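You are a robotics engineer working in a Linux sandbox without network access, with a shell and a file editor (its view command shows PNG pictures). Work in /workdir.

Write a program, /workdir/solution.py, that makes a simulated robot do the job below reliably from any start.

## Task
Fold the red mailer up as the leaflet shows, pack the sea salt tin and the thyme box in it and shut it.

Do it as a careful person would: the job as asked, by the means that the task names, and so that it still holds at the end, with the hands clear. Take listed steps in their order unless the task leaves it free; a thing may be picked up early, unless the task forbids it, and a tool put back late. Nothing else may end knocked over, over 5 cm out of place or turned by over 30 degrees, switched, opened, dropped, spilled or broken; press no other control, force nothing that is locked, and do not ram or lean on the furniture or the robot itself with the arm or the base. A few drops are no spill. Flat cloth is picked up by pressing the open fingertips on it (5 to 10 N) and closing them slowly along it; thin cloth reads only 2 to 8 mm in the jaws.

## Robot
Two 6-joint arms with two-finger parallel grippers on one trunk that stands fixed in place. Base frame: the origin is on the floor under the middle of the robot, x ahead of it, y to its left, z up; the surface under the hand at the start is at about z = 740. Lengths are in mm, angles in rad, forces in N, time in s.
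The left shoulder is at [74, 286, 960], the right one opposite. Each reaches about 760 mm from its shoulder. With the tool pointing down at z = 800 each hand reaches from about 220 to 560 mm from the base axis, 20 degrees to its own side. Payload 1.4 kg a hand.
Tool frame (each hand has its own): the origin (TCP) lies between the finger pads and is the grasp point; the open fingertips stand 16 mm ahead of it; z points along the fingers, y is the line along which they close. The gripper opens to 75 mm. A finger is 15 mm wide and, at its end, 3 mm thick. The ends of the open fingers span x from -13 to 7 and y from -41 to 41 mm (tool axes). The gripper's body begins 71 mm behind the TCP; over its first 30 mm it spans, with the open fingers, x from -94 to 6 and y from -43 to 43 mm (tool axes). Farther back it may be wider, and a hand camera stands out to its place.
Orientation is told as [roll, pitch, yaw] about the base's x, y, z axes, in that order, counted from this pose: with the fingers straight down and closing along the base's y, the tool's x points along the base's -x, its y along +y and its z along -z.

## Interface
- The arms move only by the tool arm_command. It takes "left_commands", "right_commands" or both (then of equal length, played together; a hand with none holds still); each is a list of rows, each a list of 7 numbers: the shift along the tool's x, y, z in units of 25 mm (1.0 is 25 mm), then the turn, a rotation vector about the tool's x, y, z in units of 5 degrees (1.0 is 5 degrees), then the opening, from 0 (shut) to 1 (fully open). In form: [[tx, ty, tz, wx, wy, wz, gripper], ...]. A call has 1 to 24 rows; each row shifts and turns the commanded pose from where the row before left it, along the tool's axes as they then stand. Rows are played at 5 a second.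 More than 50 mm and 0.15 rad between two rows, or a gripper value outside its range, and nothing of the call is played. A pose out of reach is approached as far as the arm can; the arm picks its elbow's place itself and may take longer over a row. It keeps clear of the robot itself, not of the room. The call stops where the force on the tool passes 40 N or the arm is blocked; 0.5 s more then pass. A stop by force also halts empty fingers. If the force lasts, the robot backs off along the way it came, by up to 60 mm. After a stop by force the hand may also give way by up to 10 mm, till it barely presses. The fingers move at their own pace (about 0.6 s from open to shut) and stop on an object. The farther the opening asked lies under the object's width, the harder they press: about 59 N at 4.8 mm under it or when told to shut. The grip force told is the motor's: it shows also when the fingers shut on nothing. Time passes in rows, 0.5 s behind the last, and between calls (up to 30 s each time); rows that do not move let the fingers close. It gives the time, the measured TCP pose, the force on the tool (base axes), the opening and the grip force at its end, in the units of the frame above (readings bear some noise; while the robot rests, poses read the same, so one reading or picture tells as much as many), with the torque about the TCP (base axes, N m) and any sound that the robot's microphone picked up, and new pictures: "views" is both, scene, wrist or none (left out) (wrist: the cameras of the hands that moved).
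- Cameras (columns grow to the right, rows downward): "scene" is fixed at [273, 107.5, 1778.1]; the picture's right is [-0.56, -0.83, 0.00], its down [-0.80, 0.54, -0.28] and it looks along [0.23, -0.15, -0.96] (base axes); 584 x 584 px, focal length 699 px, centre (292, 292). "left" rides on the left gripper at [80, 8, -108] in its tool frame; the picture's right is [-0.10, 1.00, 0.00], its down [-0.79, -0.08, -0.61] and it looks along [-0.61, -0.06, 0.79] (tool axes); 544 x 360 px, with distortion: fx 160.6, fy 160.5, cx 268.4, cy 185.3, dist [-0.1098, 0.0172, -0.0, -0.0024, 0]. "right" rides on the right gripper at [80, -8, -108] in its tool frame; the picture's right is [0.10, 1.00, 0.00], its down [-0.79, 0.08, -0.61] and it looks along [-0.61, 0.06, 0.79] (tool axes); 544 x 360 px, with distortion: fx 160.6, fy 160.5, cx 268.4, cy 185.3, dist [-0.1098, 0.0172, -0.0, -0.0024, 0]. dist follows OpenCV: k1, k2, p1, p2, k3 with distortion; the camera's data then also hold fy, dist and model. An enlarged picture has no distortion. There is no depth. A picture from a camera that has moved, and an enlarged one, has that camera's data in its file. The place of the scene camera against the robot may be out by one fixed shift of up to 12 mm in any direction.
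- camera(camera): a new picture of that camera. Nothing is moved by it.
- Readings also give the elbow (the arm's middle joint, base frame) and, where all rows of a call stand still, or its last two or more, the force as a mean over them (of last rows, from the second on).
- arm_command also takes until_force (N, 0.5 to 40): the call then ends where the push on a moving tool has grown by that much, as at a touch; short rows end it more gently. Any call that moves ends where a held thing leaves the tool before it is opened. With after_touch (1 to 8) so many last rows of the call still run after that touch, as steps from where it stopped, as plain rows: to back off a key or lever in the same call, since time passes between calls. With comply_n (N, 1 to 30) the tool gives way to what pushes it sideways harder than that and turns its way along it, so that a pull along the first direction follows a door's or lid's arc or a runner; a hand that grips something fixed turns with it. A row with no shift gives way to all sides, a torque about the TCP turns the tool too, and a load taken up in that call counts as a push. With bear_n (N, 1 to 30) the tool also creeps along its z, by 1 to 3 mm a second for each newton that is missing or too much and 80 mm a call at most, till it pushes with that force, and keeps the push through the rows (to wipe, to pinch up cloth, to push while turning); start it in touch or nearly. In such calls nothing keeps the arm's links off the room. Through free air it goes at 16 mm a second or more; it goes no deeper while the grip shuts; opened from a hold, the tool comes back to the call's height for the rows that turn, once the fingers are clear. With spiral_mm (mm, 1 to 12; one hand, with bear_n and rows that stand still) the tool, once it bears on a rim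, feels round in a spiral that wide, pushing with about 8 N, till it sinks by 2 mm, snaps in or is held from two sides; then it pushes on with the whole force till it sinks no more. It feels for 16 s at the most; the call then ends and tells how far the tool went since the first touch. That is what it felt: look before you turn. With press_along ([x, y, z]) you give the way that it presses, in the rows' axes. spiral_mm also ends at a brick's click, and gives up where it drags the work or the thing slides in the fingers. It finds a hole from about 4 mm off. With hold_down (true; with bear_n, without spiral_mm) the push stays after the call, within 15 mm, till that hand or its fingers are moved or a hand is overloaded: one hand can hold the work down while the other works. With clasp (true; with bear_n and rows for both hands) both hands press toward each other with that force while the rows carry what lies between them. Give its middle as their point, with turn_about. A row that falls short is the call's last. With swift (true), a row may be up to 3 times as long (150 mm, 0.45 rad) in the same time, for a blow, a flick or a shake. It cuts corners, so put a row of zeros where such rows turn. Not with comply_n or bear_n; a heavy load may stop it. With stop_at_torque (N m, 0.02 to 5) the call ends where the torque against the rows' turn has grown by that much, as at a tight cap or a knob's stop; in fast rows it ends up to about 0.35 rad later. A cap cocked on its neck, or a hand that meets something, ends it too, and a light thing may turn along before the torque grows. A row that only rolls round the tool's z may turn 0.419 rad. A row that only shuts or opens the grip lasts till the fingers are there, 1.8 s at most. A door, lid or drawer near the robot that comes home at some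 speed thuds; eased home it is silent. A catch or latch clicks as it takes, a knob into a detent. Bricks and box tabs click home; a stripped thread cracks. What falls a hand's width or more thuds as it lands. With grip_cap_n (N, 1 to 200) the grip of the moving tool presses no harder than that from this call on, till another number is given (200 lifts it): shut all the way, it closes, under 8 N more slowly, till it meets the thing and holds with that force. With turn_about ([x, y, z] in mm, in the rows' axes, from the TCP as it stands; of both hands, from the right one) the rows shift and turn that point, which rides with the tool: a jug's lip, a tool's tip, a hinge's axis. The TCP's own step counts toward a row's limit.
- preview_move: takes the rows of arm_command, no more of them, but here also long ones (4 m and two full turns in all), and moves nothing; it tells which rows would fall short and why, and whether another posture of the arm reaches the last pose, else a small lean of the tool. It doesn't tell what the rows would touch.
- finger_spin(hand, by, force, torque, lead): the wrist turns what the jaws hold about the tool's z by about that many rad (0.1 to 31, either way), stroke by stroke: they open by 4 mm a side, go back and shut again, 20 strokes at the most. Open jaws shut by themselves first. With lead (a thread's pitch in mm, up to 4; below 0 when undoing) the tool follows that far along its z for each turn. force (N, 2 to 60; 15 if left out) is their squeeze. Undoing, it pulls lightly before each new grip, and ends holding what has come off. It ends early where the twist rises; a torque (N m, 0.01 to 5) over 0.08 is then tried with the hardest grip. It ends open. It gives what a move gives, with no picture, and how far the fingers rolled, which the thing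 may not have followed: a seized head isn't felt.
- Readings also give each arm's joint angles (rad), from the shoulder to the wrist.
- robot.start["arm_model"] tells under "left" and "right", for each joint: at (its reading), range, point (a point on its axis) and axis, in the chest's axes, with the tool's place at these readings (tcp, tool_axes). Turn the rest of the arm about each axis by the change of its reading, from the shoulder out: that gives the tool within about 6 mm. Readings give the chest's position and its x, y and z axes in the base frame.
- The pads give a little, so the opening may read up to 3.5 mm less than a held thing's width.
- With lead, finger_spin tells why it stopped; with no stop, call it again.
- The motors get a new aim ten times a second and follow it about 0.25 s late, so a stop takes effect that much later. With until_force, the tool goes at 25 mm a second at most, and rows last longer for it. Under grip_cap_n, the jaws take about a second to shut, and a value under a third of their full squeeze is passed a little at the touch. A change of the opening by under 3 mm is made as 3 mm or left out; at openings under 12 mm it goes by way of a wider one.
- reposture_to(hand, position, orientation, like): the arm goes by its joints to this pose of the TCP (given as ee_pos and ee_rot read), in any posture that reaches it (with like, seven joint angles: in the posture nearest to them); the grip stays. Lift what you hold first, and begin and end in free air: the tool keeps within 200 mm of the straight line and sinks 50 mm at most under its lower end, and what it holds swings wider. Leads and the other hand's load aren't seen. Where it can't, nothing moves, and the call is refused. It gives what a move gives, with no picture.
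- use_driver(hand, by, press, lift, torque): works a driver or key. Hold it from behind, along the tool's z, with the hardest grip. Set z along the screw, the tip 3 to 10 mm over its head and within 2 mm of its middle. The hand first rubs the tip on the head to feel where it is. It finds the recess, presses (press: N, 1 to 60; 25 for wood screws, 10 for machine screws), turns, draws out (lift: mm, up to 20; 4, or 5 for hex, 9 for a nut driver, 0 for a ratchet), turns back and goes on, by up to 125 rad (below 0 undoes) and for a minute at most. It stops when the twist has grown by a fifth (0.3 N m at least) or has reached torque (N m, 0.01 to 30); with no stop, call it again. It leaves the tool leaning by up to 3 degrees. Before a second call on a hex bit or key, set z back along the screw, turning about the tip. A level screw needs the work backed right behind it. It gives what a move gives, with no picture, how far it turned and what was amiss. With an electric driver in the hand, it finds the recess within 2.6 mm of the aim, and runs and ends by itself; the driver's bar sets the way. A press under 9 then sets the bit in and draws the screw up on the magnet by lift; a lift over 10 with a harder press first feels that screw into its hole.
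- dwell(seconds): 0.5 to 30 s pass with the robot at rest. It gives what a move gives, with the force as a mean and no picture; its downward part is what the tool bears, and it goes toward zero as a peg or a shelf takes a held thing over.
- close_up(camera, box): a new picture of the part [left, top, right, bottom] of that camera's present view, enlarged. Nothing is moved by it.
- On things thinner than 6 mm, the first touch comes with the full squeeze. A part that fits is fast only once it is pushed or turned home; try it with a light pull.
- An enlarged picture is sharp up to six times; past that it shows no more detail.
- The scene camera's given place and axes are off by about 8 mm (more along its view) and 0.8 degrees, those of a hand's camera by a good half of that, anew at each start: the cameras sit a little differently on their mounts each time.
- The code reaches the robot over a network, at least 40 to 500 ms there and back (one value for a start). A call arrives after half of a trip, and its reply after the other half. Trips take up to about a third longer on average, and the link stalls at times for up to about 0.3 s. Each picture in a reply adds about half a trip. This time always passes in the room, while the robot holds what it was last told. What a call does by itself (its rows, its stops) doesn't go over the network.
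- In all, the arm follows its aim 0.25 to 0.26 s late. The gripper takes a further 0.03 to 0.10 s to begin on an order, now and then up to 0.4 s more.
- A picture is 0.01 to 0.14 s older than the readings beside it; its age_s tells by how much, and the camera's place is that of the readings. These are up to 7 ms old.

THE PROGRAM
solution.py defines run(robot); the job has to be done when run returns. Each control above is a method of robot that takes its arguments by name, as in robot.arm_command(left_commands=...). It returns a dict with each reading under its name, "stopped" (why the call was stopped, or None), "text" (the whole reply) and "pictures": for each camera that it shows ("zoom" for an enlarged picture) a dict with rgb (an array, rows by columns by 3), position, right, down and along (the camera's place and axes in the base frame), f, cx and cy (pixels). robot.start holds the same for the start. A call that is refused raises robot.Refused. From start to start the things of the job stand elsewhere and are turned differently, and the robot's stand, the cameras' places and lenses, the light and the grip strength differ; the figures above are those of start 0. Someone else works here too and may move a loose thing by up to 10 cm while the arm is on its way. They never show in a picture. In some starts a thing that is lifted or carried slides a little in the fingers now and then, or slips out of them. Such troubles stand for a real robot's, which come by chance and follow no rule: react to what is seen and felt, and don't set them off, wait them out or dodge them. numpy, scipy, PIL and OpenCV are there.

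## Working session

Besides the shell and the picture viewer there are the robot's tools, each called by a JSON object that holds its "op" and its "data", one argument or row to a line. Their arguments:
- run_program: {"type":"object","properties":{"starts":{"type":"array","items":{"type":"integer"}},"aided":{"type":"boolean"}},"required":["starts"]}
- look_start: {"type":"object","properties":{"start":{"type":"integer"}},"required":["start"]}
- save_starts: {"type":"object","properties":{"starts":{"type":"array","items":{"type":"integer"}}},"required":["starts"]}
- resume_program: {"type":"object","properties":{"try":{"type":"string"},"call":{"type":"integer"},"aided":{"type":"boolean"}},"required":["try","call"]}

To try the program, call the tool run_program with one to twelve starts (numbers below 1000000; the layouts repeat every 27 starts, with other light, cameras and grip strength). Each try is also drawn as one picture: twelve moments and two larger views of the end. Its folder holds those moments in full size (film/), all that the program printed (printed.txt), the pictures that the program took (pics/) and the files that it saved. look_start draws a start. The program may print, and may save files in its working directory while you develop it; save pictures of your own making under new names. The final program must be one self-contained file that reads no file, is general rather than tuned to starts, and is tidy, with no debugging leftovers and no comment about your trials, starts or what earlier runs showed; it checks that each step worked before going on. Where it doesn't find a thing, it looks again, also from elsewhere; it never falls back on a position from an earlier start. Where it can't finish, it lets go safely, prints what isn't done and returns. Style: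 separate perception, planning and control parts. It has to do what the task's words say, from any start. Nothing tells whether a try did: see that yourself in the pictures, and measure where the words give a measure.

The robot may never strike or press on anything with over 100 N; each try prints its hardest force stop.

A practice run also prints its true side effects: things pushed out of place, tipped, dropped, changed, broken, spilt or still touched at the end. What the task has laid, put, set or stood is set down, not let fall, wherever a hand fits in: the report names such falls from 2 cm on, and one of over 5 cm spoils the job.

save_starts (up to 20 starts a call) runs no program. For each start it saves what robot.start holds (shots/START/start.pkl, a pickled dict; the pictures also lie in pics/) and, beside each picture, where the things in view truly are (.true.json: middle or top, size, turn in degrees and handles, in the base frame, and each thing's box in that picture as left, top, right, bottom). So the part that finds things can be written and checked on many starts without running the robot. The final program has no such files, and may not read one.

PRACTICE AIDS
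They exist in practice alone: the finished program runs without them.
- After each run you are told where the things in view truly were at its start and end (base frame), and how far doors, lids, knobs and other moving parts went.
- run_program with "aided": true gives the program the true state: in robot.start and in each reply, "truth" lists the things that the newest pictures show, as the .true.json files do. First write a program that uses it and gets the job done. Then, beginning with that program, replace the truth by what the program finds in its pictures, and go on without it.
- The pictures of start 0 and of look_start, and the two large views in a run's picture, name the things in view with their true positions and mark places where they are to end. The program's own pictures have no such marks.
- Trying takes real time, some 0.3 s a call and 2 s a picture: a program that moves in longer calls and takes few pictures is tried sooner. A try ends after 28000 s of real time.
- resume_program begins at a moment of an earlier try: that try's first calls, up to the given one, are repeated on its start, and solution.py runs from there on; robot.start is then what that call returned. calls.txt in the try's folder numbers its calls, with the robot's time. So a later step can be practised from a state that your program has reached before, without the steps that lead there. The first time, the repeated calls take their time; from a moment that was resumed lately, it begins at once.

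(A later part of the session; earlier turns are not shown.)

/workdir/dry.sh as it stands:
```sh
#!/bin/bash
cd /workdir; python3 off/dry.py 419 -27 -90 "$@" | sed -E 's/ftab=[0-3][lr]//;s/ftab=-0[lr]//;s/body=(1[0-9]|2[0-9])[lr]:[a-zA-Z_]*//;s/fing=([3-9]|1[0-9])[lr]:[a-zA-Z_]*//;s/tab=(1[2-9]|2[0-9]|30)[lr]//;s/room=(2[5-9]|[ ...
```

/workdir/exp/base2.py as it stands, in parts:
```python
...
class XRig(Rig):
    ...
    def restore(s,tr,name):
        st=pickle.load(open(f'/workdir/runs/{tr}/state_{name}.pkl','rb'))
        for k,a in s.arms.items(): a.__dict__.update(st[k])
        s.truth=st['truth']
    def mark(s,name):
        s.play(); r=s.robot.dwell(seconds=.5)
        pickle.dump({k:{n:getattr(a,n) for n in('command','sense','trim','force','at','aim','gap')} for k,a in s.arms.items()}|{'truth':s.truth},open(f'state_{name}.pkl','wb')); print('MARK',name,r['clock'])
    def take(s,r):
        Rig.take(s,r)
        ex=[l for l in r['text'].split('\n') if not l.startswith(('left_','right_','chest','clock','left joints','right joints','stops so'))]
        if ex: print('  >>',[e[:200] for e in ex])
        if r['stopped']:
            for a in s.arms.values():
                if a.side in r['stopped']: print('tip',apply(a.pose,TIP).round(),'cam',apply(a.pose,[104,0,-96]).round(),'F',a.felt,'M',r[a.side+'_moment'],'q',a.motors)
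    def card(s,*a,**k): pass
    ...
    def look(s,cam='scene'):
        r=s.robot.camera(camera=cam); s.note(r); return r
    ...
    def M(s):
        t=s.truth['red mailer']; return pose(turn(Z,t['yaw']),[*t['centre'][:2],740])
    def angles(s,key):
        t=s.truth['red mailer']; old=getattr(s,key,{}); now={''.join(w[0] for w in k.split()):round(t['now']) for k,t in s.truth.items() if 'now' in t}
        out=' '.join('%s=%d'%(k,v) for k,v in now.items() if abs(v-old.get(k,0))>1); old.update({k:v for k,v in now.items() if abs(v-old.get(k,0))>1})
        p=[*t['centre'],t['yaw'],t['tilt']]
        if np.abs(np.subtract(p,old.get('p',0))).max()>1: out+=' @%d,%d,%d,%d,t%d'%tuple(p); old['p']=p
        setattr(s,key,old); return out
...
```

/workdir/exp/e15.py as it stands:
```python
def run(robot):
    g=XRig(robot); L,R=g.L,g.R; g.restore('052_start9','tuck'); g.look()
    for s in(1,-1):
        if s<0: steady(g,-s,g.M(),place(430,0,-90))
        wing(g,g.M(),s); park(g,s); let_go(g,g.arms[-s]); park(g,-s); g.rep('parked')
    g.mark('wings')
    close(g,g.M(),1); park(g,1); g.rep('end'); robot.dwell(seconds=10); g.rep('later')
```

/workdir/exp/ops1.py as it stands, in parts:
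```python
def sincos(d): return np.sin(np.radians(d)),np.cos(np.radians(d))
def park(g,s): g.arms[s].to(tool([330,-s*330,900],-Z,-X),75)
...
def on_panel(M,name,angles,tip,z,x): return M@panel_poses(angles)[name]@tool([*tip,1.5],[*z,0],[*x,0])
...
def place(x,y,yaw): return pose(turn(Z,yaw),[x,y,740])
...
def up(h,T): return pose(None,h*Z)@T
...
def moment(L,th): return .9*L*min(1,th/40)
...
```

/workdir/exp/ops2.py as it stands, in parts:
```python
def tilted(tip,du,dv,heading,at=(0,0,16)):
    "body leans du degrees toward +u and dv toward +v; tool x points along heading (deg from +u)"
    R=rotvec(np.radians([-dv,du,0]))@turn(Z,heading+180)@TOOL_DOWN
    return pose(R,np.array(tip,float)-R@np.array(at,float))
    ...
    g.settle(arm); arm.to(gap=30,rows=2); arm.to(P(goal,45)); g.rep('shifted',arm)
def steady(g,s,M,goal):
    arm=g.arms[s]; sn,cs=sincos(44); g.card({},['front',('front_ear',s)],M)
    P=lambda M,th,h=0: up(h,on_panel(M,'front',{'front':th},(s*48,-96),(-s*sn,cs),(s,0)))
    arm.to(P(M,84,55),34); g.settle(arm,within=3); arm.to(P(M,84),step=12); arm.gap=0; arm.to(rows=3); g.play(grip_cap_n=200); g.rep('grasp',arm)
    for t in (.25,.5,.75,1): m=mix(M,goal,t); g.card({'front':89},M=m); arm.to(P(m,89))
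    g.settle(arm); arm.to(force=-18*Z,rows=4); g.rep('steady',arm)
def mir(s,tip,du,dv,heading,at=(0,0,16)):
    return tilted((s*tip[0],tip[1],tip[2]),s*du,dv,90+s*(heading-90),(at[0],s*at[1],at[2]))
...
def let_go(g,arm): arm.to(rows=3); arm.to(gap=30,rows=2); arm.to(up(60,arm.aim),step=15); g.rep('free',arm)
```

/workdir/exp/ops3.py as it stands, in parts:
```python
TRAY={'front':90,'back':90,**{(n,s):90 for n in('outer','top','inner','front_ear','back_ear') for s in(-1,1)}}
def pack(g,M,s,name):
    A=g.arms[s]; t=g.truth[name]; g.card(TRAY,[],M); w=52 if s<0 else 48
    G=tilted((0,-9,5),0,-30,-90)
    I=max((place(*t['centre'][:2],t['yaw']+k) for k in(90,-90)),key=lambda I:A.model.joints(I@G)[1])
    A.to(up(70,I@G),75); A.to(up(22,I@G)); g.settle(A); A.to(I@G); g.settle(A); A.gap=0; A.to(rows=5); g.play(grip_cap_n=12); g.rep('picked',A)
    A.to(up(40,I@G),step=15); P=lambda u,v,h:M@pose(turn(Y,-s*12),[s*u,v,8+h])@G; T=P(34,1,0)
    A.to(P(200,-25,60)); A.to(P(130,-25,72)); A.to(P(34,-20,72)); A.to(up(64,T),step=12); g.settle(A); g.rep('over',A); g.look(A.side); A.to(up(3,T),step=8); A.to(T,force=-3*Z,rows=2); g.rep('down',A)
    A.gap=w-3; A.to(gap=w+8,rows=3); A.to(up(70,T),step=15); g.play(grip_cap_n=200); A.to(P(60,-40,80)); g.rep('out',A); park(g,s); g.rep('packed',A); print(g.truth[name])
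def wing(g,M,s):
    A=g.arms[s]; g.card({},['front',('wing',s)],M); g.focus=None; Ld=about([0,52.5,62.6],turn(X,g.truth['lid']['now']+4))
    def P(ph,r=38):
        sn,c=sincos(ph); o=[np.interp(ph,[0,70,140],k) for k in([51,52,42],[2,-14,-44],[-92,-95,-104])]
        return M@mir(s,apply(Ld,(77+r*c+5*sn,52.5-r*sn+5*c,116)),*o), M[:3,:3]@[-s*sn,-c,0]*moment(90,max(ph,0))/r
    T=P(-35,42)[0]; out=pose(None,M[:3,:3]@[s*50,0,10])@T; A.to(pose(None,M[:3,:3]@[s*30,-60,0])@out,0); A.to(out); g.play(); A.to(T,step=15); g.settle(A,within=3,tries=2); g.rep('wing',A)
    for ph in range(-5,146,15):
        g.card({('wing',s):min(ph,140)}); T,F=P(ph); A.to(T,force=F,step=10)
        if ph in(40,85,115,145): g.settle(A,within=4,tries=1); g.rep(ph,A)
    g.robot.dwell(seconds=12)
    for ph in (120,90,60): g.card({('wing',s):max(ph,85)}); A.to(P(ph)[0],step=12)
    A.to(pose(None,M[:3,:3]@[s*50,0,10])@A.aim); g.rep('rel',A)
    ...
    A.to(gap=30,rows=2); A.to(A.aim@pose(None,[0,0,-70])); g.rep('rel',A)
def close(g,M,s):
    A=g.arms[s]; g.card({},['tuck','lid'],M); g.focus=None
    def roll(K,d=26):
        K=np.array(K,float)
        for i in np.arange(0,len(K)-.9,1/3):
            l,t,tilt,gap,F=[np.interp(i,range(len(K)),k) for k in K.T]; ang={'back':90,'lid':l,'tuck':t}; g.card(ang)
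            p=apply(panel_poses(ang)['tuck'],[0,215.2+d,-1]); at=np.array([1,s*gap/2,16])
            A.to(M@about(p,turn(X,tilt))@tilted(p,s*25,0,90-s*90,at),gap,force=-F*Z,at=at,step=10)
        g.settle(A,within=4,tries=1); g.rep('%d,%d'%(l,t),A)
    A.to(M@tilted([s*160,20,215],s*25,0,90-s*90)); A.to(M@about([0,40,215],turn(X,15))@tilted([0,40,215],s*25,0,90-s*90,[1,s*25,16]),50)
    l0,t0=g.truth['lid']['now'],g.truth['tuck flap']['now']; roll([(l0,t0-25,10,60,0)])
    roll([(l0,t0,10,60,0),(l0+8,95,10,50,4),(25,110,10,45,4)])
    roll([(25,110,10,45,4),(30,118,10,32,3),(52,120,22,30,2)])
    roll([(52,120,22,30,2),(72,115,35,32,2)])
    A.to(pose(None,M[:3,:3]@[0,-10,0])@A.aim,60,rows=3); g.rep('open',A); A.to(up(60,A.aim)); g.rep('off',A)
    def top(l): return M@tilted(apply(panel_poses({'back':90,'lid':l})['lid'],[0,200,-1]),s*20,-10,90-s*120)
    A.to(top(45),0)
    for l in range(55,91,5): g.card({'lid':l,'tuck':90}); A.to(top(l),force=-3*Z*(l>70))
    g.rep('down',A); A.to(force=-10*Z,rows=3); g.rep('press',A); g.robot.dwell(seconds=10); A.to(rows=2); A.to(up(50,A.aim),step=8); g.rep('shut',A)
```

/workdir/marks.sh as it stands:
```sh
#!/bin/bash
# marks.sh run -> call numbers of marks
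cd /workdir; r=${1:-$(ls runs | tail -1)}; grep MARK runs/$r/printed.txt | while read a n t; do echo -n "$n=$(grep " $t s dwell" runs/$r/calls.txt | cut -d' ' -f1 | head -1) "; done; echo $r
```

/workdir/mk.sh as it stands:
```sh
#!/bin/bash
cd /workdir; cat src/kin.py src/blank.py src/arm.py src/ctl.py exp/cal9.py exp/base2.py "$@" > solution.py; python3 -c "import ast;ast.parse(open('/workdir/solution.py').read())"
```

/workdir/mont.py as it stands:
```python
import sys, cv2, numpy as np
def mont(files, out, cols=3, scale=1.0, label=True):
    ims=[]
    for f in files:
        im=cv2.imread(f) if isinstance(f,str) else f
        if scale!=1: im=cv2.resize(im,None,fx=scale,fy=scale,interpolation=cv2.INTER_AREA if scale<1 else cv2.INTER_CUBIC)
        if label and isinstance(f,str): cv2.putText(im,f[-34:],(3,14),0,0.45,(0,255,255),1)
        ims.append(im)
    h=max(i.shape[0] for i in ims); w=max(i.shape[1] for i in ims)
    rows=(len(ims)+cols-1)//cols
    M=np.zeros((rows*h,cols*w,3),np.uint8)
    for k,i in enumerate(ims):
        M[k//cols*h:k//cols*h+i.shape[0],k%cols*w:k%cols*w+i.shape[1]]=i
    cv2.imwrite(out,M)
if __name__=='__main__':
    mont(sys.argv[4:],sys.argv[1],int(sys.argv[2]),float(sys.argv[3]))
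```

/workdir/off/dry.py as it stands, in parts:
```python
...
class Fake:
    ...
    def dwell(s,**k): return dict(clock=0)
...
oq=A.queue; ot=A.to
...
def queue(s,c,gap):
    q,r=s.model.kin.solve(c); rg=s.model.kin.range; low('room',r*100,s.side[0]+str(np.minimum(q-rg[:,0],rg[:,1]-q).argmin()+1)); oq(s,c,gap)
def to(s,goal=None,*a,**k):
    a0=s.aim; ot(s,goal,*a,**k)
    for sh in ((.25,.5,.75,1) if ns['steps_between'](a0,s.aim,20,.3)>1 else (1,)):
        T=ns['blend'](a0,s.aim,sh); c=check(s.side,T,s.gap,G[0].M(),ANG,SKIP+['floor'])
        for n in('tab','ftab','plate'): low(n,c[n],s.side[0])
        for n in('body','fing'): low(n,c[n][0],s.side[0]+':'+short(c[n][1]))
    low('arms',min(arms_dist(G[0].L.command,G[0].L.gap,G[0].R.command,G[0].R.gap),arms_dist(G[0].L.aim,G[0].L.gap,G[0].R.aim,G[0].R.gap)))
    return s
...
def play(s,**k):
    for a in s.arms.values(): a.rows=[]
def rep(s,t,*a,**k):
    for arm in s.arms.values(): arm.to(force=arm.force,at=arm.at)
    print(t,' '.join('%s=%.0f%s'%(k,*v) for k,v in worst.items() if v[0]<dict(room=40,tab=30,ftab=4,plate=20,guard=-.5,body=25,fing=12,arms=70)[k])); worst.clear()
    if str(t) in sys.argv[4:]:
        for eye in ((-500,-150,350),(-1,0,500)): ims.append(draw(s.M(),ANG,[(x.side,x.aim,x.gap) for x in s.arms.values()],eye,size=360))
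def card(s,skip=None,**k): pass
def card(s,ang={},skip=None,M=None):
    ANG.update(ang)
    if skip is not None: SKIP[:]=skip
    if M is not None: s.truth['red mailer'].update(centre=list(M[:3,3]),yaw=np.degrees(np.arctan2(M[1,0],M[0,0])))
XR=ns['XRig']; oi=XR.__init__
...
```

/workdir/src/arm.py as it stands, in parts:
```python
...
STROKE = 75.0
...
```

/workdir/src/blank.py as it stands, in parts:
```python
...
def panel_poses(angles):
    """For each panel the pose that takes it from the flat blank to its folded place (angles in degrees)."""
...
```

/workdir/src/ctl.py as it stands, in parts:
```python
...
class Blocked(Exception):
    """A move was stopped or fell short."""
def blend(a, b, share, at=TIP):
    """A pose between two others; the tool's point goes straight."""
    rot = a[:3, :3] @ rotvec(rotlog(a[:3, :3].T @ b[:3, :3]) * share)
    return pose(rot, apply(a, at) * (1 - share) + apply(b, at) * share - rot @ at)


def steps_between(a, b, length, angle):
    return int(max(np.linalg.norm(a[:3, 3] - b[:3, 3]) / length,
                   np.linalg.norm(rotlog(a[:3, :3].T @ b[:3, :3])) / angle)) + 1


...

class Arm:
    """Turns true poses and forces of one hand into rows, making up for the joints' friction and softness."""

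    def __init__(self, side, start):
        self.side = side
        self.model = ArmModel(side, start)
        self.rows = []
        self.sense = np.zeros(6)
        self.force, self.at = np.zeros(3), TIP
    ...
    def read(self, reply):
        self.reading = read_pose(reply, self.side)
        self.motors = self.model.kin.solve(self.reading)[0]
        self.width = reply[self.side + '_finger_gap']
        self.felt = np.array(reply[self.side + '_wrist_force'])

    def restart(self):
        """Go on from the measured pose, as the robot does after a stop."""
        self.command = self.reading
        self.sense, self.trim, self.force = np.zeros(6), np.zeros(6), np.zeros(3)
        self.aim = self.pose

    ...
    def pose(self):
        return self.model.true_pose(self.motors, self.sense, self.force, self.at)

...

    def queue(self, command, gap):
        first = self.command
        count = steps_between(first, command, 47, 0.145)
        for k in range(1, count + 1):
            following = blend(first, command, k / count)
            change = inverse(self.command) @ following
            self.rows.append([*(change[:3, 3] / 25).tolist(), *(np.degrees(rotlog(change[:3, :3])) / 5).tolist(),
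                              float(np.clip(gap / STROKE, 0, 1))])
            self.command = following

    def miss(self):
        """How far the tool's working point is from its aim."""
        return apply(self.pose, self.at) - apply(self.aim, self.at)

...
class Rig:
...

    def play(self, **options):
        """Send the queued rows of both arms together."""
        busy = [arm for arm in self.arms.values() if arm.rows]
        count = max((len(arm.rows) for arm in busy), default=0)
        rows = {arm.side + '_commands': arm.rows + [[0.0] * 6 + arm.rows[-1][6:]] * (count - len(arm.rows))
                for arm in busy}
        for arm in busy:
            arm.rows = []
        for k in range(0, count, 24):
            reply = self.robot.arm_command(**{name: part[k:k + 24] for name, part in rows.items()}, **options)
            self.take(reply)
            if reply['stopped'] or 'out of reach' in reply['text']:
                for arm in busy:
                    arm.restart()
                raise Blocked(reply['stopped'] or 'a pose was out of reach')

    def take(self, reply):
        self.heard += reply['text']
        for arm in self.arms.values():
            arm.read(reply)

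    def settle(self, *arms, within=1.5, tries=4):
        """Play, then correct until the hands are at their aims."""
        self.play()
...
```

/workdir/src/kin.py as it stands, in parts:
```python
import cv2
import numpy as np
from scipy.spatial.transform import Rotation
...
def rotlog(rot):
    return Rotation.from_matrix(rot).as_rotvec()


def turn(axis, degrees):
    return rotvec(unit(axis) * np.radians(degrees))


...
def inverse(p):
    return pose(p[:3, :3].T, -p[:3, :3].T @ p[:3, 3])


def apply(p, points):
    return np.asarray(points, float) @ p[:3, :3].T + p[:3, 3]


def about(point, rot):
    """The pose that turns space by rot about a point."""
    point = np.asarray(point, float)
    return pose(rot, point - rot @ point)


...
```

```bash
cd /workdir; python3 - <<'E'
s=open('exp/ops3.py').read()
a=s.index('def wing'); b=s.index('def close')
new='''def wing(g,M,s,l=-5):
    A=g.arms[s]; g.card({},['tuck',('wing',s)],M); g.focus=None; Ld=about([0,52.5,62.6],turn(X,l))
    def P(ph,r=36):
        sn,c=sincos(ph); o=[np.interp(ph,[0,70,140,170],k) for k in([51,52,42,35],[2,-14,-44,-50],[-92,-95,-104,-106])]
        return M@mir(s,apply(Ld,(77+r*c+5*sn,52.5-r*sn+5*c,108)),*o), M[:3,:3]@[-s*sn,-c,0]*moment(90,max(ph,0))/r
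    T=P(-35,42)[0]; out=pose(None,M[:3,:3]@[s*50,0,10])@T; A.to(pose(None,M[:3,:3]@[s*30,-60,0])@out,0); A.to(out); g.play(); A.to(T,step=15); g.settle(A,within=3,tries=2); g.rep('wing',A)
    for ph in range(-5,161,15):
        g.card({('wing',s):ph}); T,F=P(ph); A.to(T,force=F,step=10)
        if ph in(40,85,130,160): g.settle(A,within=4,tries=1); g.rep(ph,A)
    T,F=P(172); A.to(T,force=F,step=5); g.rep(172,A)
    g.robot.dwell(seconds=12)
    for ph in (140,120,90,60): g.card({('wing',s):max(ph,90)}); A.to(P(ph)[0],step=12)
    A.to(pose(None,M[:3,:3]@[s*50,0,10])@A.aim); g.rep('rel',A)
def on_tuck(M,s,l,t):
    sn,cs=sincos(58); return on_panel(M,'tuck',{'back':90,'lid':l,'tuck':t},(s*36,248),(-s*sn,-cs),(s,0))
def take_tuck(g,M,s):
    A=g.arms[s]; g.card({},['tuck','lid','front'],M); l,t=g.truth['lid']['now'],g.truth['tuck flap']['now']; T=on_tuck(M,s,l,t)
    A.to(pose(None,M[:3,:3]@[s*50,0,0])@T@pose(None,[0,0,-70]),40); A.to(T@pose(None,[0,0,-55])); g.settle(A,within=3); A.to(T,step=12); A.gap=0; A.to(rows=3); g.rep('tgrasp',A)
def drop_tuck(g,A): A.to(rows=3); A.to(gap=30,rows=2); A.to(A.aim@pose(None,[0,0,-80])); g.rep('rel',A)
def tuck(g,M,s):
    A=g.arms[s]; take_tuck(g,M,s)
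    for t in range(15,116,10):
        l=np.interp(t,[0,40,80,115],[-2,-5,-20,-45]); g.card({'tuck':t,'lid':l}); sl,cl=sincos(-l); A.to(on_tuck(M,s,l,t),force=M[:3,:3]@[0,cl,-sl]*min(2.6,t/25))
    g.rep(t,A); g.robot.dwell(seconds=10)
    for l,t in ((-30,100),(-15,85),(-5,70)): g.card({'tuck':t,'lid':l}); A.to(on_tuck(M,s,l,t))
    g.settle(A,within=3,tries=2)
'''
open('exp/ops3.py','w').write(s[:a]+new+s[b:])
open('exp/e15.py','w').write('''def run(robot):
    g=XRig(robot); L,R=g.L,g.R; g.restore('052_start9','packed'); g.look()
    steady(g,-1,g.M(),place(430,0,-90)); tuck(g,g.M(),1); R.to(force=-10*Z,rows=3); g.rep('pressed',R); let_go(g,L)
    wing(g,g.M(),-1); drop_tuck(g,R)
    take_tuck(g,g.M(),-1); L.to(on_tuck(g.M(),-1,-5,70)); g.settle(L,within=3,tries=2); L.to(force=-10*Z,rows=3); g.rep('pressed',L)
    wing(g,g.M(),1); drop_tuck(g,L); park(g,-1); g.rep('parked')
    g.mark('wings')
    close(g,g.M(),1); park(g,1); g.rep('end'); robot.dwell(seconds=10); g.rep('later')
''')
s=open('off/dry.py').read()
s=s.replace("    ANG.update(ang)\n","    ANG.update(ang)\n    for k,n in(('lid','lid'),('tuck','tuck flap')): s.truth[n]=dict(now=ANG.get(k,0))\n")
open('off/dry.py','w').write(s)
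E
sed -i "s/g.restore('052_start9','packed'); g.look()/&; g.card(TRAY)/" exp/e15.py; ./mk.sh exp/ops1.py exp/ops2.py exp/ops3.py exp/e15.py && ./dry.sh | cut -c1-150
```

```text
(no output)
```

```bash
cd /workdir && python3 off/dry.py 419 -27 -90 | cut -c1-110 | awk 'NF>1' | tr '\n' ';'
```

```text
grasp fing=5l:innerL;steady fing=5l:topL;tgrasp room=30r4 fing=5l:topL;115 room=39r4 fing=5l:topL;pressed room=36r4 body=24l:tuck fing=5l:topL;free body=23l:tuck fing=5l:topL;wing room=26l4;160 body=23l:tuck;172 body=17l:tuck fing=6l:lid;rel room=30r3;tgrasp room=30r3;pressed room=30r3;wing room=33r4;160 body=23r:tuck;172 body=17r:tuck fing=6r:lid;rel room=34l3;parked room=30l3;-5,45 room=26r4;72,115 fing=8r:front;open fing=10r:front;
```

{"op": "resume_program", "data": {
  "try": "052_start9",
  "call": 524,
  "aided": true
}}

```text
start 9: the program ran to its end; ended at 827 s after 107 calls; force stops 0; side effects: none; picture: runs/054_start9/film.png
truly, at the start (base frame, mm): red mailer middle [419.0, -27.0, 741.0], turned -90.0 degrees; sea salt tin middle [388.0, 271.0, 749.0], turned 149.0 degrees; red mailer inside top [423.0, -27.0, 743.0], turned -90.0 degrees; thyme box middle [570.0, -241.0, 749.0], turned -82.0 degrees; grooved side middle [339.0, -555.0, 764.0], turned 90.0 degrees; red mailer left front ear middle [337.0, 81.0, 741.0], turned to -0.0 degrees (shut 90.0, open 0.0); grooved side middle [410.0, -555.0, 764.0], turned -90.0 degrees; red mailer left inner wall middle [419.0, 159.0, 741.0], turned to 0.0 degrees (shut 90.0, open 0.0); red mailer left wall top middle [419.0, 126.0, 741.0], turned to 0.0 degrees (shut 90.0, open 0.0); red mailer left outer wall middle [419.0, 92.0, 741.0], turned to -0.0 degrees (shut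 90.0, open 0.0); red mailer front wall middle [336.0, -27.0, 741.0], turned to 0.0 degrees (shut 90.0, open 0.0); red mailer left back ear middle [501.0, 81.0, 741.0], turned to 0.0 degrees (shut 90.0, open 0.0); carved tile middle [499.0, -540.0, 748.0], turned -96.0 degrees; carved tile middle [499.0, -620.0, 748.0], turned -86.0 degrees; red mailer back wall middle [502.0, -27.0, 741.0], turned to -0.0 degrees (shut 90.0, open 0.0); red mailer right inner wall middle [419.0, -213.0, 741.0], turned to 0.0 degrees (shut 90.0, open 0.0)
truly, at the end (base frame, mm): red mailer middle [466.0, 11.0, 741.0], turned -90.0 degrees; sea salt tin middle [458.0, 46.0, 752.0], turned 178.0 degrees; red mailer inside top [470.0, 11.0, 743.0], turned -90.0 degrees; thyme box middle [464.0, -33.0, 752.0], turned 175.0 degrees; grooved side middle [339.0, -555.0, 764.0], turned 90.0 degrees; grooved side middle [410.0, -555.0, 764.0], turned -90.0 degrees; red mailer left wall top middle [466.0, 96.0, 802.0], turned to 93.6 degrees (shut 90.0, open 0.0); red mailer left lid wing middle [470.0, 83.0, 831.0], turned to 103.0 degrees (shut 90.0, open 0.0); red mailer left outer wall middle [466.0, 99.0, 772.0], turned to 89.6 degrees (shut 90.0, open 0.0); bamboo tray middle [450.0, 530.0, 750.0], turned -90.0 degrees; red mailer left inner wall middle [466.0, 92.0, 772.0], turned to 85.7 degrees (shut 90.0, open 0.0); red mailer right wall top middle [466.0, -75.0, 802.0], turned to 93.6 degrees (shut 90.0, open 0.0); carved tile middle [499.0, -540.0, 748.0], turned -96.0 degrees; red mailer right front ear middle [437.0, -75.0, 771.0], turned to 89.5 degrees (shut 90.0, open 0.0); red mailer right lid wing middle [470.0, -61.0, 831.0], turned to 103.0 degrees (shut 90.0, open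 0.0); red mailer right outer wall middle [466.0, -78.0, 772.0], turned to 89.6 degrees (shut 90.0, open 0.0)
truly, parts that move: red mailer left front ear turns from 90 (shut) to 0 (open) degrees: -0 at the start, -0 to -0 on the way, -0 at the end; red mailer left inner wall turns from 90 (shut) to 0 (open) degrees: 0 at the start, 0 to 85.7 on the way, 85.7 at the end; red mailer left wall top turns from 90 (shut) to 0 (open) degrees: 0 at the start, 0 to 93.7 on the way, 93.6 at the end; red mailer left outer wall turns from 90 (shut) to 0 (open) degrees: -0 at the start, -0 to 89.6 on the way, 89.6 at the end; red mailer front wall turns from 90 (shut) to 0 (open) degrees: 0 at the start, 0 to 91.1 on the way, 90.2 at the end; red mailer left back ear turns from 90 (shut) to 0 (open) degrees: 0 at the start, 0 to 89.5 on the way, 89.5 at the end; red mailer back wall turns from 90 (shut) to 0 (open) degrees: -0 at the start, -0 to 91.3 on the way, 90.8 at the end; red mailer right inner wall turns from 90 (shut) to 0 (open) degrees: 0 at the start, 0 to 85.7 on the way, 85.7 at the end
grasp m1,0,1 g2 F-1,2,5 lfe=90 liw=86 lwt=94 low=90 fw=89 lbe=90 bw=90 riw=86 row=90 rwt=94 rbe=90 rfe=90 @395,-1,747,-92,t6
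steady m1,3,3 g2 F1,-1,19  @427,-1,742,-90,t0
tgrasp m0,2,2 g2 F3,2,6 
115 m1,-1,5 g2 F0,-7,6 bw=85 l=-37 tf=112
pressed m0,2,3 g2 F5,-1,10 bw=91 l=-9 tf=73
free m-2,5,2 g30 F0,-2,-4 
wing m1,-1,-2 g0 F-2,2,2 l=-11 tf=75
40 m0,-3,3 g0 F-3,-5,1 llw=50
85 m2,4,4 g0 F1,8,-1 llw=88
130 m1,7,9 g0 F-2,1,3 llw=132
160 m-1,5,5 g0 F-5,-7,2 llw=161
172 m-1,5,5 g0 F-6,-8,2 llw=172
rel m-3,1,4 g0 F1,-3,-3 l=-13 tf=77 llw=103 @426,0,741,-92,t0
rel m4,3,4 g30 F-3,5,-2 l=-15 tf=67
tgrasp m-1,0,-1 g2 F-4,-5,2 tf=65 @428,0,742,-92,t0
pressed m-1,3,2 g2 F-1,1,12 l=-9 tf=74 @425,2,741,-91,t0
wing m1,-1,1 g0 F2,11,-1 
40 m0,-5,-1 g0 F3,-7,0 rlw=48
85 m0,2,2 g0 F3,0,-4 rlw=84
130 m3,6,7 g0 F4,-5,3 rlw=126
160 m2,5,3 g0 F4,-8,3 rlw=164
172 m1,2,3 g0 F4,-8,4 rlw=172
rel m6,4,3 g0 F-1,-2,-4 rlw=103
rel m-1,2,5 g30 F2,3,-3 l=-15 tf=67
parked  
MARK wings 772.4
-14,41 m4,-1,0 g60 F7,-14,-6 
25,110 m5,-7,-4 g44 F7,-9,2 l=31 tf=102 @429,4,741,-91,t0
52,120 m5,-5,-1 g30 F7,-6,4 l=57 tf=91 @434,4,741,-90,t0
72,115 m2,-3,-1 g33 F0,0,6 l=76 tf=77 @438,6,741,-90,t0
open m3,2,4 g60 F-4,6,-2 l=66 tf=74
off m1,4,6 g60 F1,2,-5 l=39 tf=67
down m8,-10,-6 g0 F1,0,4 l=68 tf=78 @456,7,741,-89,t0
press m16,-20,-23 g0 F0,1,3 l=62
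shut m3,-1,-1 g0 F0,0,-4 l=36 tf=67 @466,11,741,-90,t0
end  
later
```

```bash
cd /workdir; ./marks.sh; python3 mont.py pics/m.png 3 0.6 $(ls runs/054_start9/pics/*zoom.png | tail -12 | head -6)
```

```text
wings=605 054_start9
```

View /workdir/pics/m.png

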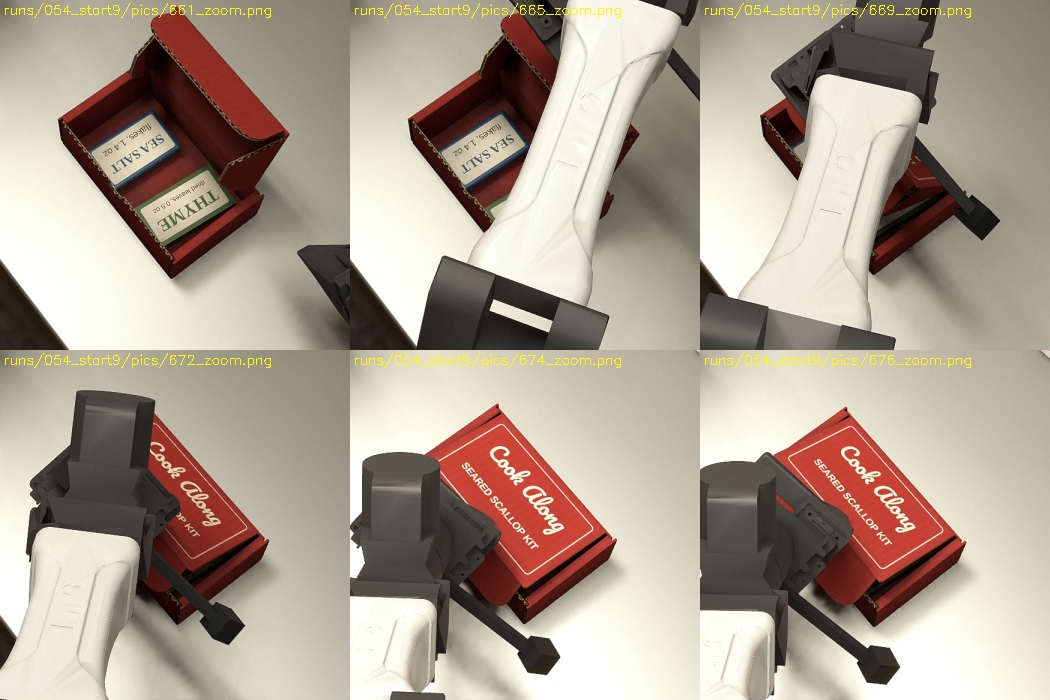

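```bash
cd /workdir && python3 - <<'E'
s=open('exp/ops3.py').read()
a=s.index('def close')
new='''def close(g,M,s):
    A=g.arms[s]; g.card({},['tuck','lid'],M); g.focus=[-s*60,-30,80]; l0,t0=g.truth['lid']['now'],g.truth['tuck flap']['now']
    def hand(p,tilt,gap,finger,F=(0,0,0),**k):
        at=np.array([4,finger*s*(gap/2+1),16]); A.to(M@about(p,turn(X,tilt))@tilted(p,s*30,0,90-s*90,at),gap,force=M[:3,:3]@F,at=at,**k)
    def spot(l,t): ang={'back':90,'lid':l,'tuck':t}; g.card(ang); return apply(panel_poses(ang)['tuck'],[0,215.2+38,-1.5])
    hand(spot(l0,t0)+[s*120,-10,25],15,62,1); hand(spot(l0,t0)+[0,0,18],15,62,1); g.settle(A,within=2); g.rep('above',A)
    K=np.array([(l0,t0,15),(l0+8,95,5),(12,120,-12)],float)
    for i in np.arange(0,2.1,1/3):
        l,t,tilt=[np.interp(i,range(3),k) for k in K.T]; hand(spot(l,t),tilt,62,1,(0,0,-3.5*min(1,i)),step=8)
        if abs(i-1)<.1: g.settle(A,within=3,tries=1)
    g.settle(A,within=2.5,tries=2); g.rep('pushed',A)
    hand(spot(12,120),-12,37,1,(0,0,-2),rows=5); g.rep('pinched',A)
    for l in range(18,67,6):
        sn,c=sincos(l); hand(spot(l,120),l-24,37,1,(0,-1.5*c,-1.5*sn))
        if l in(42,54,66): g.settle(A,within=3,tries=1); g.rep(l,A)
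    back=lambda l:apply(about([0,52.5,62.6],turn(X,l-66))@inverse(M)@T,[4,-s*19.5,16]); T=A.aim
    hand(back(67),28,48,-1,(0,0,-2),rows=3); hand(back(68),18,70,-1,(0,0,-2),rows=3); g.card({'tuck':100}); g.rep('open',A)
    for l in range(72,91,3): g.card({'lid':l,'tuck':90}); hand(back(l),15,70,-1,(0,0,-5))
    g.rep('down',A)
    for F in(10,20): hand(back(90),15,70,-1,(0,0,-F),rows=3); g.rep('press',A)
    g.robot.dwell(seconds=10); A.to(rows=3); A.to(up(50,A.aim),step=8); g.rep('shut',A)
'''
open('exp/ops3.py','w').write(s[:a]+new)
open('exp/e15.py','w').write('''def run(robot):
    g=XRig(robot); L,R=g.L,g.R; g.restore('054_start9','wings'); g.look(); g.card({**TRAY,'lid':-15,'tuck':67,('wing',1):95,('wing',-1):95})
    close(g,g.M(),1); park(g,1); g.rep('end'); robot.dwell(seconds=10); g.rep('later')
''')
E
./mk.sh exp/ops1.py exp/ops2.py exp/ops3.py exp/e15.py;  python3 off/dry.py 419 -27 -90 | cut -c1-110 | awk 'NF>1' | tr '\n' ';'
```

```text
pushed room=31r4;pinched room=36r4;66 fing=9r:front;open fing=9r:front;
```

{"op": "resume_program", "data": {
  "try": "054_start9",
  "call": 605,
  "aided": true
}}

```text
start 9: the program crashed; ended at 798 s after 25 calls; force stops 0; side effects: kit box lid is still touched; kit box flap is still touched; picture: runs/055_start9/film.png
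truly, at the start (base frame, mm): red mailer middle [419.0, -27.0, 741.0], turned -90.0 degrees; sea salt tin middle [388.0, 271.0, 749.0], turned 149.0 degrees; red mailer inside top [423.0, -27.0, 743.0], turned -90.0 degrees; thyme box middle [570.0, -241.0, 749.0], turned -82.0 degrees; grooved side middle [339.0, -555.0, 764.0], turned 90.0 degrees; red mailer left front ear middle [337.0, 81.0, 741.0], turned to -0.0 degrees (shut 90.0, open 0.0); grooved side middle [410.0, -555.0, 764.0], turned -90.0 degrees; red mailer left inner wall middle [419.0, 159.0, 741.0], turned to 0.0 degrees (shut 90.0, open 0.0); red mailer left wall top middle [419.0, 126.0, 741.0], turned to 0.0 degrees (shut 90.0, open 0.0); red mailer left outer wall middle [419.0, 92.0, 741.0], turned to -0.0 degrees (shut 90.0, open 0.0); red mailer front wall middle [336.0, -27.0, 741.0], turned to 0.0 degrees (shut 90.0, open 0.0); red mailer left back ear middle [501.0, 81.0, 741.0], turned to 0.0 degrees (shut 90.0, open 0.0); carved tile middle [499.0, -540.0, 748.0], turned -96.0 degrees; carved tile middle [499.0, -620.0, 748.0], turned -86.0 degrees; red mailer back wall middle [502.0, -27.0, 741.0], turned to -0.0 degrees (shut 90.0, open 0.0); red mailer right inner wall middle [419.0, -213.0, 741.0], turned to 0.0 degrees (shut 90.0, open 0.0)
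truly, at the end (base frame, mm): red mailer middle [428.0, 1.0, 741.0], turned -95.0 degrees; sea salt tin middle [422.0, 38.0, 752.0], turned 174.0 degrees; red mailer inside top [432.0, 0.0, 743.0], turned -95.0 degrees; thyme box middle [420.0, -45.0, 752.0], turned 170.0 degrees; red mailer tuck flap middle [379.0, 4.0, 799.0], turned to 101.5 degrees (shut 90.0, open 0.0); red mailer lid middle [429.0, 0.0, 814.0], turned to 75.1 degrees (shut 90.0, open 0.0); red mailer front wall middle [375.0, 5.0, 772.0], turned to 89.9 degrees (shut 90.0, open 0.0); red mailer right lid wing middle [418.0, -71.0, 793.0], turned to 103.1 degrees (shut 90.0, open 0.0); red mailer right wall top middle [421.0, -84.0, 802.0], turned to 93.6 degrees (shut 90.0, open 0.0); red mailer left lid wing middle [430.0, 73.0, 793.0], turned to 103.1 degrees (shut 90.0, open 0.0); red mailer right inner wall middle [421.0, -81.0, 772.0], turned to 85.8 degrees (shut 90.0, open 0.0); red mailer right outer wall middle [421.0, -88.0, 772.0], turned to 89.6 degrees (shut 90.0, open 0.0); red mailer left wall top middle [435.0, 85.0, 802.0], turned to 93.5 degrees (shut 90.0, open 0.0); red mailer back wall middle [479.0, -4.0, 772.0], turned to 91.2 degrees (shut 90.0, open 0.0); red mailer left outer wall middle [435.0, 89.0, 772.0], turned to 89.6 degrees (shut 90.0, open 0.0); bamboo tray middle [450.0, 530.0, 750.0], turned -90.0 degrees
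truly, parts that move: red mailer left front ear turns from 90 (shut) to 0 (open) degrees: -0 at the start, -0 to -0 on the way, -0 at the end; red mailer left inner wall turns from 90 (shut) to 0 (open) degrees: 0 at the start, 0 to 85.8 on the way, 85.8 at the end; red mailer left wall top turns from 90 (shut) to 0 (open) degrees: 0 at the start, 0 to 93.7 on the way, 93.5 at the end; red mailer left outer wall turns from 90 (shut) to 0 (open) degrees: -0 at the start, -0 to 89.6 on the way, 89.6 at the end; red mailer front wall turns from 90 (shut) to 0 (open) degrees: 0 at the start, 0 to 91.1 on the way, 89.9 at the end; red mailer left back ear turns from 90 (shut) to 0 (open) degrees: 0 at the start, 0 to 0 on the way, 0 at the end; red mailer back wall turns from 90 (shut) to 0 (open) degrees: -0 at the start, -0 to 91.3 on the way, 91.2 at the end; red mailer right inner wall turns from 90 (shut) to 0 (open) degrees: 0 at the start, 0 to 85.8 on the way, 85.8 at the end
above m1,-1,1 g62 F8,-12,-5 lfe=90 liw=86 lwt=94 low=90 fw=90 lbe=89 bw=91 riw=86 row=90 rwt=94 rbe=90 rfe=90 rlw=103 l=-15 tf=67 llw=103 @425,2,741,-91,t0
pushed m0,-3,1 g62 F-2,-1,7 l=14 tf=115
pinched m2,5,-1 g37 F-6,15,3  @433,0,741,-90,t0
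42 m-4,0,4 g37 F5,-8,3 l=40 @427,7,741,-92,t0
54 m-2,-2,2 g37 F5,-7,4 l=56 tf=110 @430,4,741,-93,t0
  >> ['stopped in row 2 (right hand): the held thing left the tool; the commanded pose is now the measured one']
tip [331. 330. 903.] cam [ 227.  328. 1015.] F [ 0.5 -0.1  0.5] M [-0.01, -0.02, 0.0] q [-0.08  0.2   1.84  1.11  1.59 -0.07]
tip [391.   6. 814.] cam [ 361. -140.  849.] F [-0.1 -1.3  0.4] M [-0.01, 0.01, 0.0] q [ 0.88  0.4   2.35 -0.48  1.67 -0.95]
Traceback (most recent call last):
  File "solution.py", line 691, in run
    close(g,g.M(),1); park(g,1); g.rep('end'); robot.dwell(seconds=10); g.rep('later')
    ~~~~~^^^^^^^^^^^
  File "solution.py", line 682, in close
    if l in(42,54,66): g.settle(A,within=3,tries=1); g.rep(l,A)
                       ~~~~~~~~^^^^^^^^^^^^^^^^^^^^
  File "solution.py", line 386, in settle
    self.play()
    ~~~~~~~~~^^
  File "solution.py", line 377, in play
    raise Blocked(reply['stopped'] or 'a pose was out of reach')
<run_path>.Blocked: stopped in row 2 (right hand): the held thing left the tool; the commanded pose is now the measured one
```

```bash
cd /workdir; python3 - <<'E'
s=open('src/ctl.py').read()
a=s.index('    def queue'); b=s.index('    def miss')
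s=s[:a]+'''    def queue(self, command, gap):
        self.rows.append((command, gap))

    def row(self, command, gap):
        """The robot's row from the pose last asked for to the next."""
        change = inverse(self.command) @ command
        self.command = command
        return [*(change[:3, 3] / 25).tolist(), *(np.degrees(rotlog(change[:3, :3])) / 5).tolist(),
                float(np.clip(gap / STROKE, 0, 1))]

'''+s[b:]
a=s.index('    def play'); b=s.index('    def take')
s=s[:a]+'''    def play(self, **options):
        """Send the queued moves of both arms together."""
        busy = [arm for arm in self.arms.values() if arm.rows]
        count = max((len(arm.rows) for arm in busy), default=0)
        plan = [[arm.rows[min(k, len(arm.rows) - 1)] for arm in busy] for k in range(count)]
        for arm in busy:
            arm.rows = []
        while plan:
            plan = within_limits([arm.command for arm in busy], plan)
            rows = {arm.side + '_commands': [arm.row(*step[n]) for step in plan[:24]] for n, arm in enumerate(busy)}
            reply = self.robot.arm_command(**rows, **options)
            self.take(reply)
            stop = reply['stopped'] or ('a pose was out of reach' if 'out of reach' in reply['text'] else '')
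            slip = re.search(r'row (\\d+).*left the tool', stop)
            if stop and not slip:
                for arm in busy:
                    arm.restart()
                raise Blocked(stop)
            for arm in busy if slip else ():
                arm.command = arm.reading
            plan = plan[min(int(slip[1]), len(plan) - 1) if slip else 24:]

'''+s[b:]
s=s.replace('''class Arm:''','''def within_limits(poses, plan):
    """The plan with each step that is too long for one row cut up."""
    out = []
    for step in plan:
        count = max(steps_between(a, b, 47, 0.145) for a, (b, _) in zip(poses, step))
        out += [[(blend(a, b, k / count), gap) for a, (b, gap) in zip(poses, step)] for k in range(1, count)] + [step]
        poses = [b for b, _ in step]
    return out


class Arm:''')
open('src/ctl.py','w').write(s)
s=open('src/kin.py').read().replace('import cv2\n','import re\n\nimport cv2\n',1); open('src/kin.py','w').write(s)
s=open('off/dry.py').read().replace("oq(s,c,gap)","oq(s,c,gap); s.command=c"); open('off/dry.py','w').write(s)
s=open('exp/ops3.py').read().replace(",37,1,",",34,1,").replace("-s*19.5","-s*18"); open('exp/ops3.py','w').write(s)
s=open('exp/base2.py').read().replace("if a.side in r['stopped']:","if a.side+' hand' in r['stopped'] and 'the tool;' not in r['stopped']:"); open('exp/base2.py','w').write(s)
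E
./mk.sh exp/ops1.py exp/ops2.py exp/ops3.py exp/e15.py; grep -n -i "stop" runs/055_start9/calls.txt | tail -3 | cut -c1-300
```

```text
(no output)
```

{"op": "resume_program", "data": {
  "try": "054_start9",
  "call": 605,
  "aided": true
}}

```text
start 9: the program ran to its end; ended at 842 s after 54 calls; force stops 0; side effects: none; picture: runs/056_start9/film.png
truly, at the start (base frame, mm): red mailer middle [419.0, -27.0, 741.0], turned -90.0 degrees; sea salt tin middle [388.0, 271.0, 749.0], turned 149.0 degrees; red mailer inside top [423.0, -27.0, 743.0], turned -90.0 degrees; thyme box middle [570.0, -241.0, 749.0], turned -82.0 degrees; grooved side middle [339.0, -555.0, 764.0], turned 90.0 degrees; red mailer left front ear middle [337.0, 81.0, 741.0], turned to -0.0 degrees (shut 90.0, open 0.0); grooved side middle [410.0, -555.0, 764.0], turned -90.0 degrees; red mailer left inner wall middle [419.0, 159.0, 741.0], turned to 0.0 degrees (shut 90.0, open 0.0); red mailer left wall top middle [419.0, 126.0, 741.0], turned to 0.0 degrees (shut 90.0, open 0.0); red mailer left outer wall middle [419.0, 92.0, 741.0], turned to -0.0 degrees (shut 90.0, open 0.0); red mailer front wall middle [336.0, -27.0, 741.0], turned to 0.0 degrees (shut 90.0, open 0.0); red mailer left back ear middle [501.0, 81.0, 741.0], turned to 0.0 degrees (shut 90.0, open 0.0); carved tile middle [499.0, -540.0, 748.0], turned -96.0 degrees; carved tile middle [499.0, -620.0, 748.0], turned -86.0 degrees; red mailer back wall middle [502.0, -27.0, 741.0], turned to -0.0 degrees (shut 90.0, open 0.0); red mailer right inner wall middle [419.0, -213.0, 741.0], turned to 0.0 degrees (shut 90.0, open 0.0)
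truly, at the end (base frame, mm): red mailer middle [440.0, 8.0, 741.0], turned -93.0 degrees; sea salt tin middle [435.0, 40.0, 752.0], turned 174.0 degrees; red mailer inside top [444.0, 8.0, 743.0], turned -93.0 degrees; thyme box middle [435.0, -35.0, 752.0], turned 172.0 degrees; grooved side middle [339.0, -555.0, 764.0], turned 90.0 degrees; grooved side middle [410.0, -555.0, 764.0], turned -90.0 degrees; red mailer left wall top middle [445.0, 93.0, 802.0], turned to 93.5 degrees (shut 90.0, open 0.0); red mailer left outer wall middle [445.0, 97.0, 772.0], turned to 89.6 degrees (shut 90.0, open 0.0); red mailer right wall top middle [435.0, -77.0, 802.0], turned to 93.5 degrees (shut 90.0, open 0.0); red mailer left inner wall middle [444.0, 90.0, 772.0], turned to 85.8 degrees (shut 90.0, open 0.0); red mailer left lid wing middle [443.0, 77.0, 789.0], turned to 111.7 degrees (shut 90.0, open 0.0); bamboo tray middle [450.0, 530.0, 750.0], turned -90.0 degrees; red mailer right outer wall middle [434.0, -80.0, 772.0], turned to 89.6 degrees (shut 90.0, open 0.0); red mailer right inner wall middle [435.0, -73.0, 772.0], turned to 85.8 degrees (shut 90.0, open 0.0); red mailer right lid wing middle [435.0, -59.0, 789.0], turned to 114.0 degrees (shut 90.0, open 0.0); carved tile middle [499.0, -540.0, 748.0], turned -96.0 degrees
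truly, parts that move: red mailer left front ear turns from 90 (shut) to 0 (open) degrees: -0 at the start, -0 to 89.5 on the way, 89.5 at the end; red mailer left inner wall turns from 90 (shut) to 0 (open) degrees: 0 at the start, 0 to 85.8 on the way, 85.8 at the end; red mailer left wall top turns from 90 (shut) to 0 (open) degrees: 0 at the start, 0 to 93.6 on the way, 93.5 at the end; red mailer left outer wall turns from 90 (shut) to 0 (open) degrees: -0 at the start, -0 to 89.6 on the way, 89.6 at the end; red mailer front wall turns from 90 (shut) to 0 (open) degrees: 0 at the start, 0 to 90.2 on the way, 89.9 at the end; red mailer left back ear turns from 90 (shut) to 0 (open) degrees: 0 at the start, 0 to 0 on the way, 0 at the end; red mailer back wall turns from 90 (shut) to 0 (open) degrees: -0 at the start, -0 to 91.3 on the way, 90.1 at the end; red mailer right inner wall turns from 90 (shut) to 0 (open) degrees: 0 at the start, 0 to 85.8 on the way, 85.8 at the end
above m-2,2,0 g62 F7,-12,-5 lfe=90 liw=86 lwt=94 low=90 fw=90 lbe=89 bw=91 riw=86 row=90 rwt=94 rbe=90 rfe=90 rlw=103 l=-15 tf=67 llw=103 @425,2,741,-91,t0
pushed m1,-4,-2 g62 F-8,12,4 l=16 tf=115
pinched m1,4,1 g36 F-6,15,3  @429,1,741,-91,t0
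  >> ['stopped in row 5 (right hand): the held thing left the tool; the commanded pose is now the measured one']
42 m-2,-4,4 g33 F1,-2,7 l=44 @425,5,741,-92,t0
54 m-1,-1,2 g32 F6,-4,3 l=59 tf=109 @433,5,741,-93,t0
66 m2,-4,-4 g35 F-1,0,4 l=76 tf=101 @432,2,741,-93,t0
open m7,-2,-5 g70 F5,-5,1 
down m-2,9,18 g70 F3,-2,15 rlw=105 l=79 tf=99 @439,8,741,-93,t0
press m-3,10,18 g70 F3,-1,18 
press m-3,7,13 g71 F1,-2,27 llw=105
shut m5,2,-1 g70 F0,0,-6 rlw=114 l=82 tf=96 llw=112
end  
later
```

```bash
cd /workdir; python3 - <<'E'
s=open('exp/ops3.py').read()
s=s.replace("T=P(34,1,0)","T=P(33,2,0)").replace("A.to(up(3,T),step=8); A.to(T,force=-3*Z,rows=2)","A.to(up(3,T),step=8); T=P(33,7.5-1.5*s,0); A.to(up(2,T),rows=2); g.settle(A,tries=2); A.to(T,force=-3*Z,rows=2)")
s=s.replace("    T,F=P(172); A.to(T,force=F,step=5); g.rep(172,A)\n","").replace("range(-5,161,15)","range(-8,161,15)").replace("(40,85,130,160): g.settle(A,within=4,tries=1); g.rep(ph,A)","(82,157): g.settle(A,within=4,tries=1); g.rep(ph,A)")
s=s.replace("A.to(T,step=12); A.gap=0; A.to(rows=3); g.rep('tgrasp',A)","A.to(T,step=12); A.to(gap=0,rows=8); A.to(rows=2); g.rep('tgrasp',A)")
s=s.replace("; print(g.truth[name])","").replace("for F in(10,20)","for F in(8,14,20)")
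open('exp/ops3.py','w').write(s)
s=open('exp/ops2.py').read()
s=s.replace("def steady(g,s,M,goal):","def steady(g,s,M,goal,th=84):").replace("arm.to(P(M,84,55),34); g.settle(arm,within=3); arm.to(P(M,84),step=12); arm.gap=0; arm.to(rows=3)","arm.to(P(M,th,55),34); g.settle(arm,within=3); arm.to(P(M,th),step=12); g.settle(arm,tries=2); arm.to(gap=0,rows=7); arm.to(rows=2)")
open('exp/ops2.py','w').write(s)
s=open('exp/base2.py').read()
s=s.replace("        out=' '.join(","        for k in('sea salt tin','thyme box'): c=apply(inverse(s.M()),s.truth[k]['centre']); now.update({k[:2]+'U':round(c[0]),k[:2]+'V':round(c[1])} if abs(c[:2]).max()<90 else {})\n        out=' '.join(",1)
open('exp/base2.py','w').write(s)
open('exp/e15.py','w').write('''def run(robot):
    g=XRig(robot); L,R=g.L,g.R; g.restore('051_start9','tray'); g.look()
    steady(g,1,g.M(),place(420,0,-90),90); let_go(g,R); park(g,1); g.rep('moved')
    pack(g,g.M(),-1,'sea salt tin'); pack(g,g.M(),1,'thyme box'); g.mark('packed')
    steady(g,-1,g.M(),g.M(),90); tuck(g,g.M(),1); R.to(force=-10*Z,rows=3); g.rep('pressed',R); let_go(g,L)
    wing(g,g.M(),-1,-9); drop_tuck(g,R)
    take_tuck(g,g.M(),-1); L.to(on_tuck(g.M(),-1,-5,70)); g.settle(L,within=3,tries=2); L.to(force=-10*Z,rows=3); g.rep('pressed',L)
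    wing(g,g.M(),1,-9); drop_tuck(g,L); park(g,-1); g.rep('parked')
    g.mark('wings')
    close(g,g.M(),1); park(g,1); g.rep('end'); robot.dwell(seconds=10); g.rep('later')
''')
E
./mk.sh exp/ops1.py exp/ops2.py exp/ops3.py exp/e15.py; ./dry.sh
```

```text
picked room=13r4 
over room=24r4  
out ftab=4r  
```

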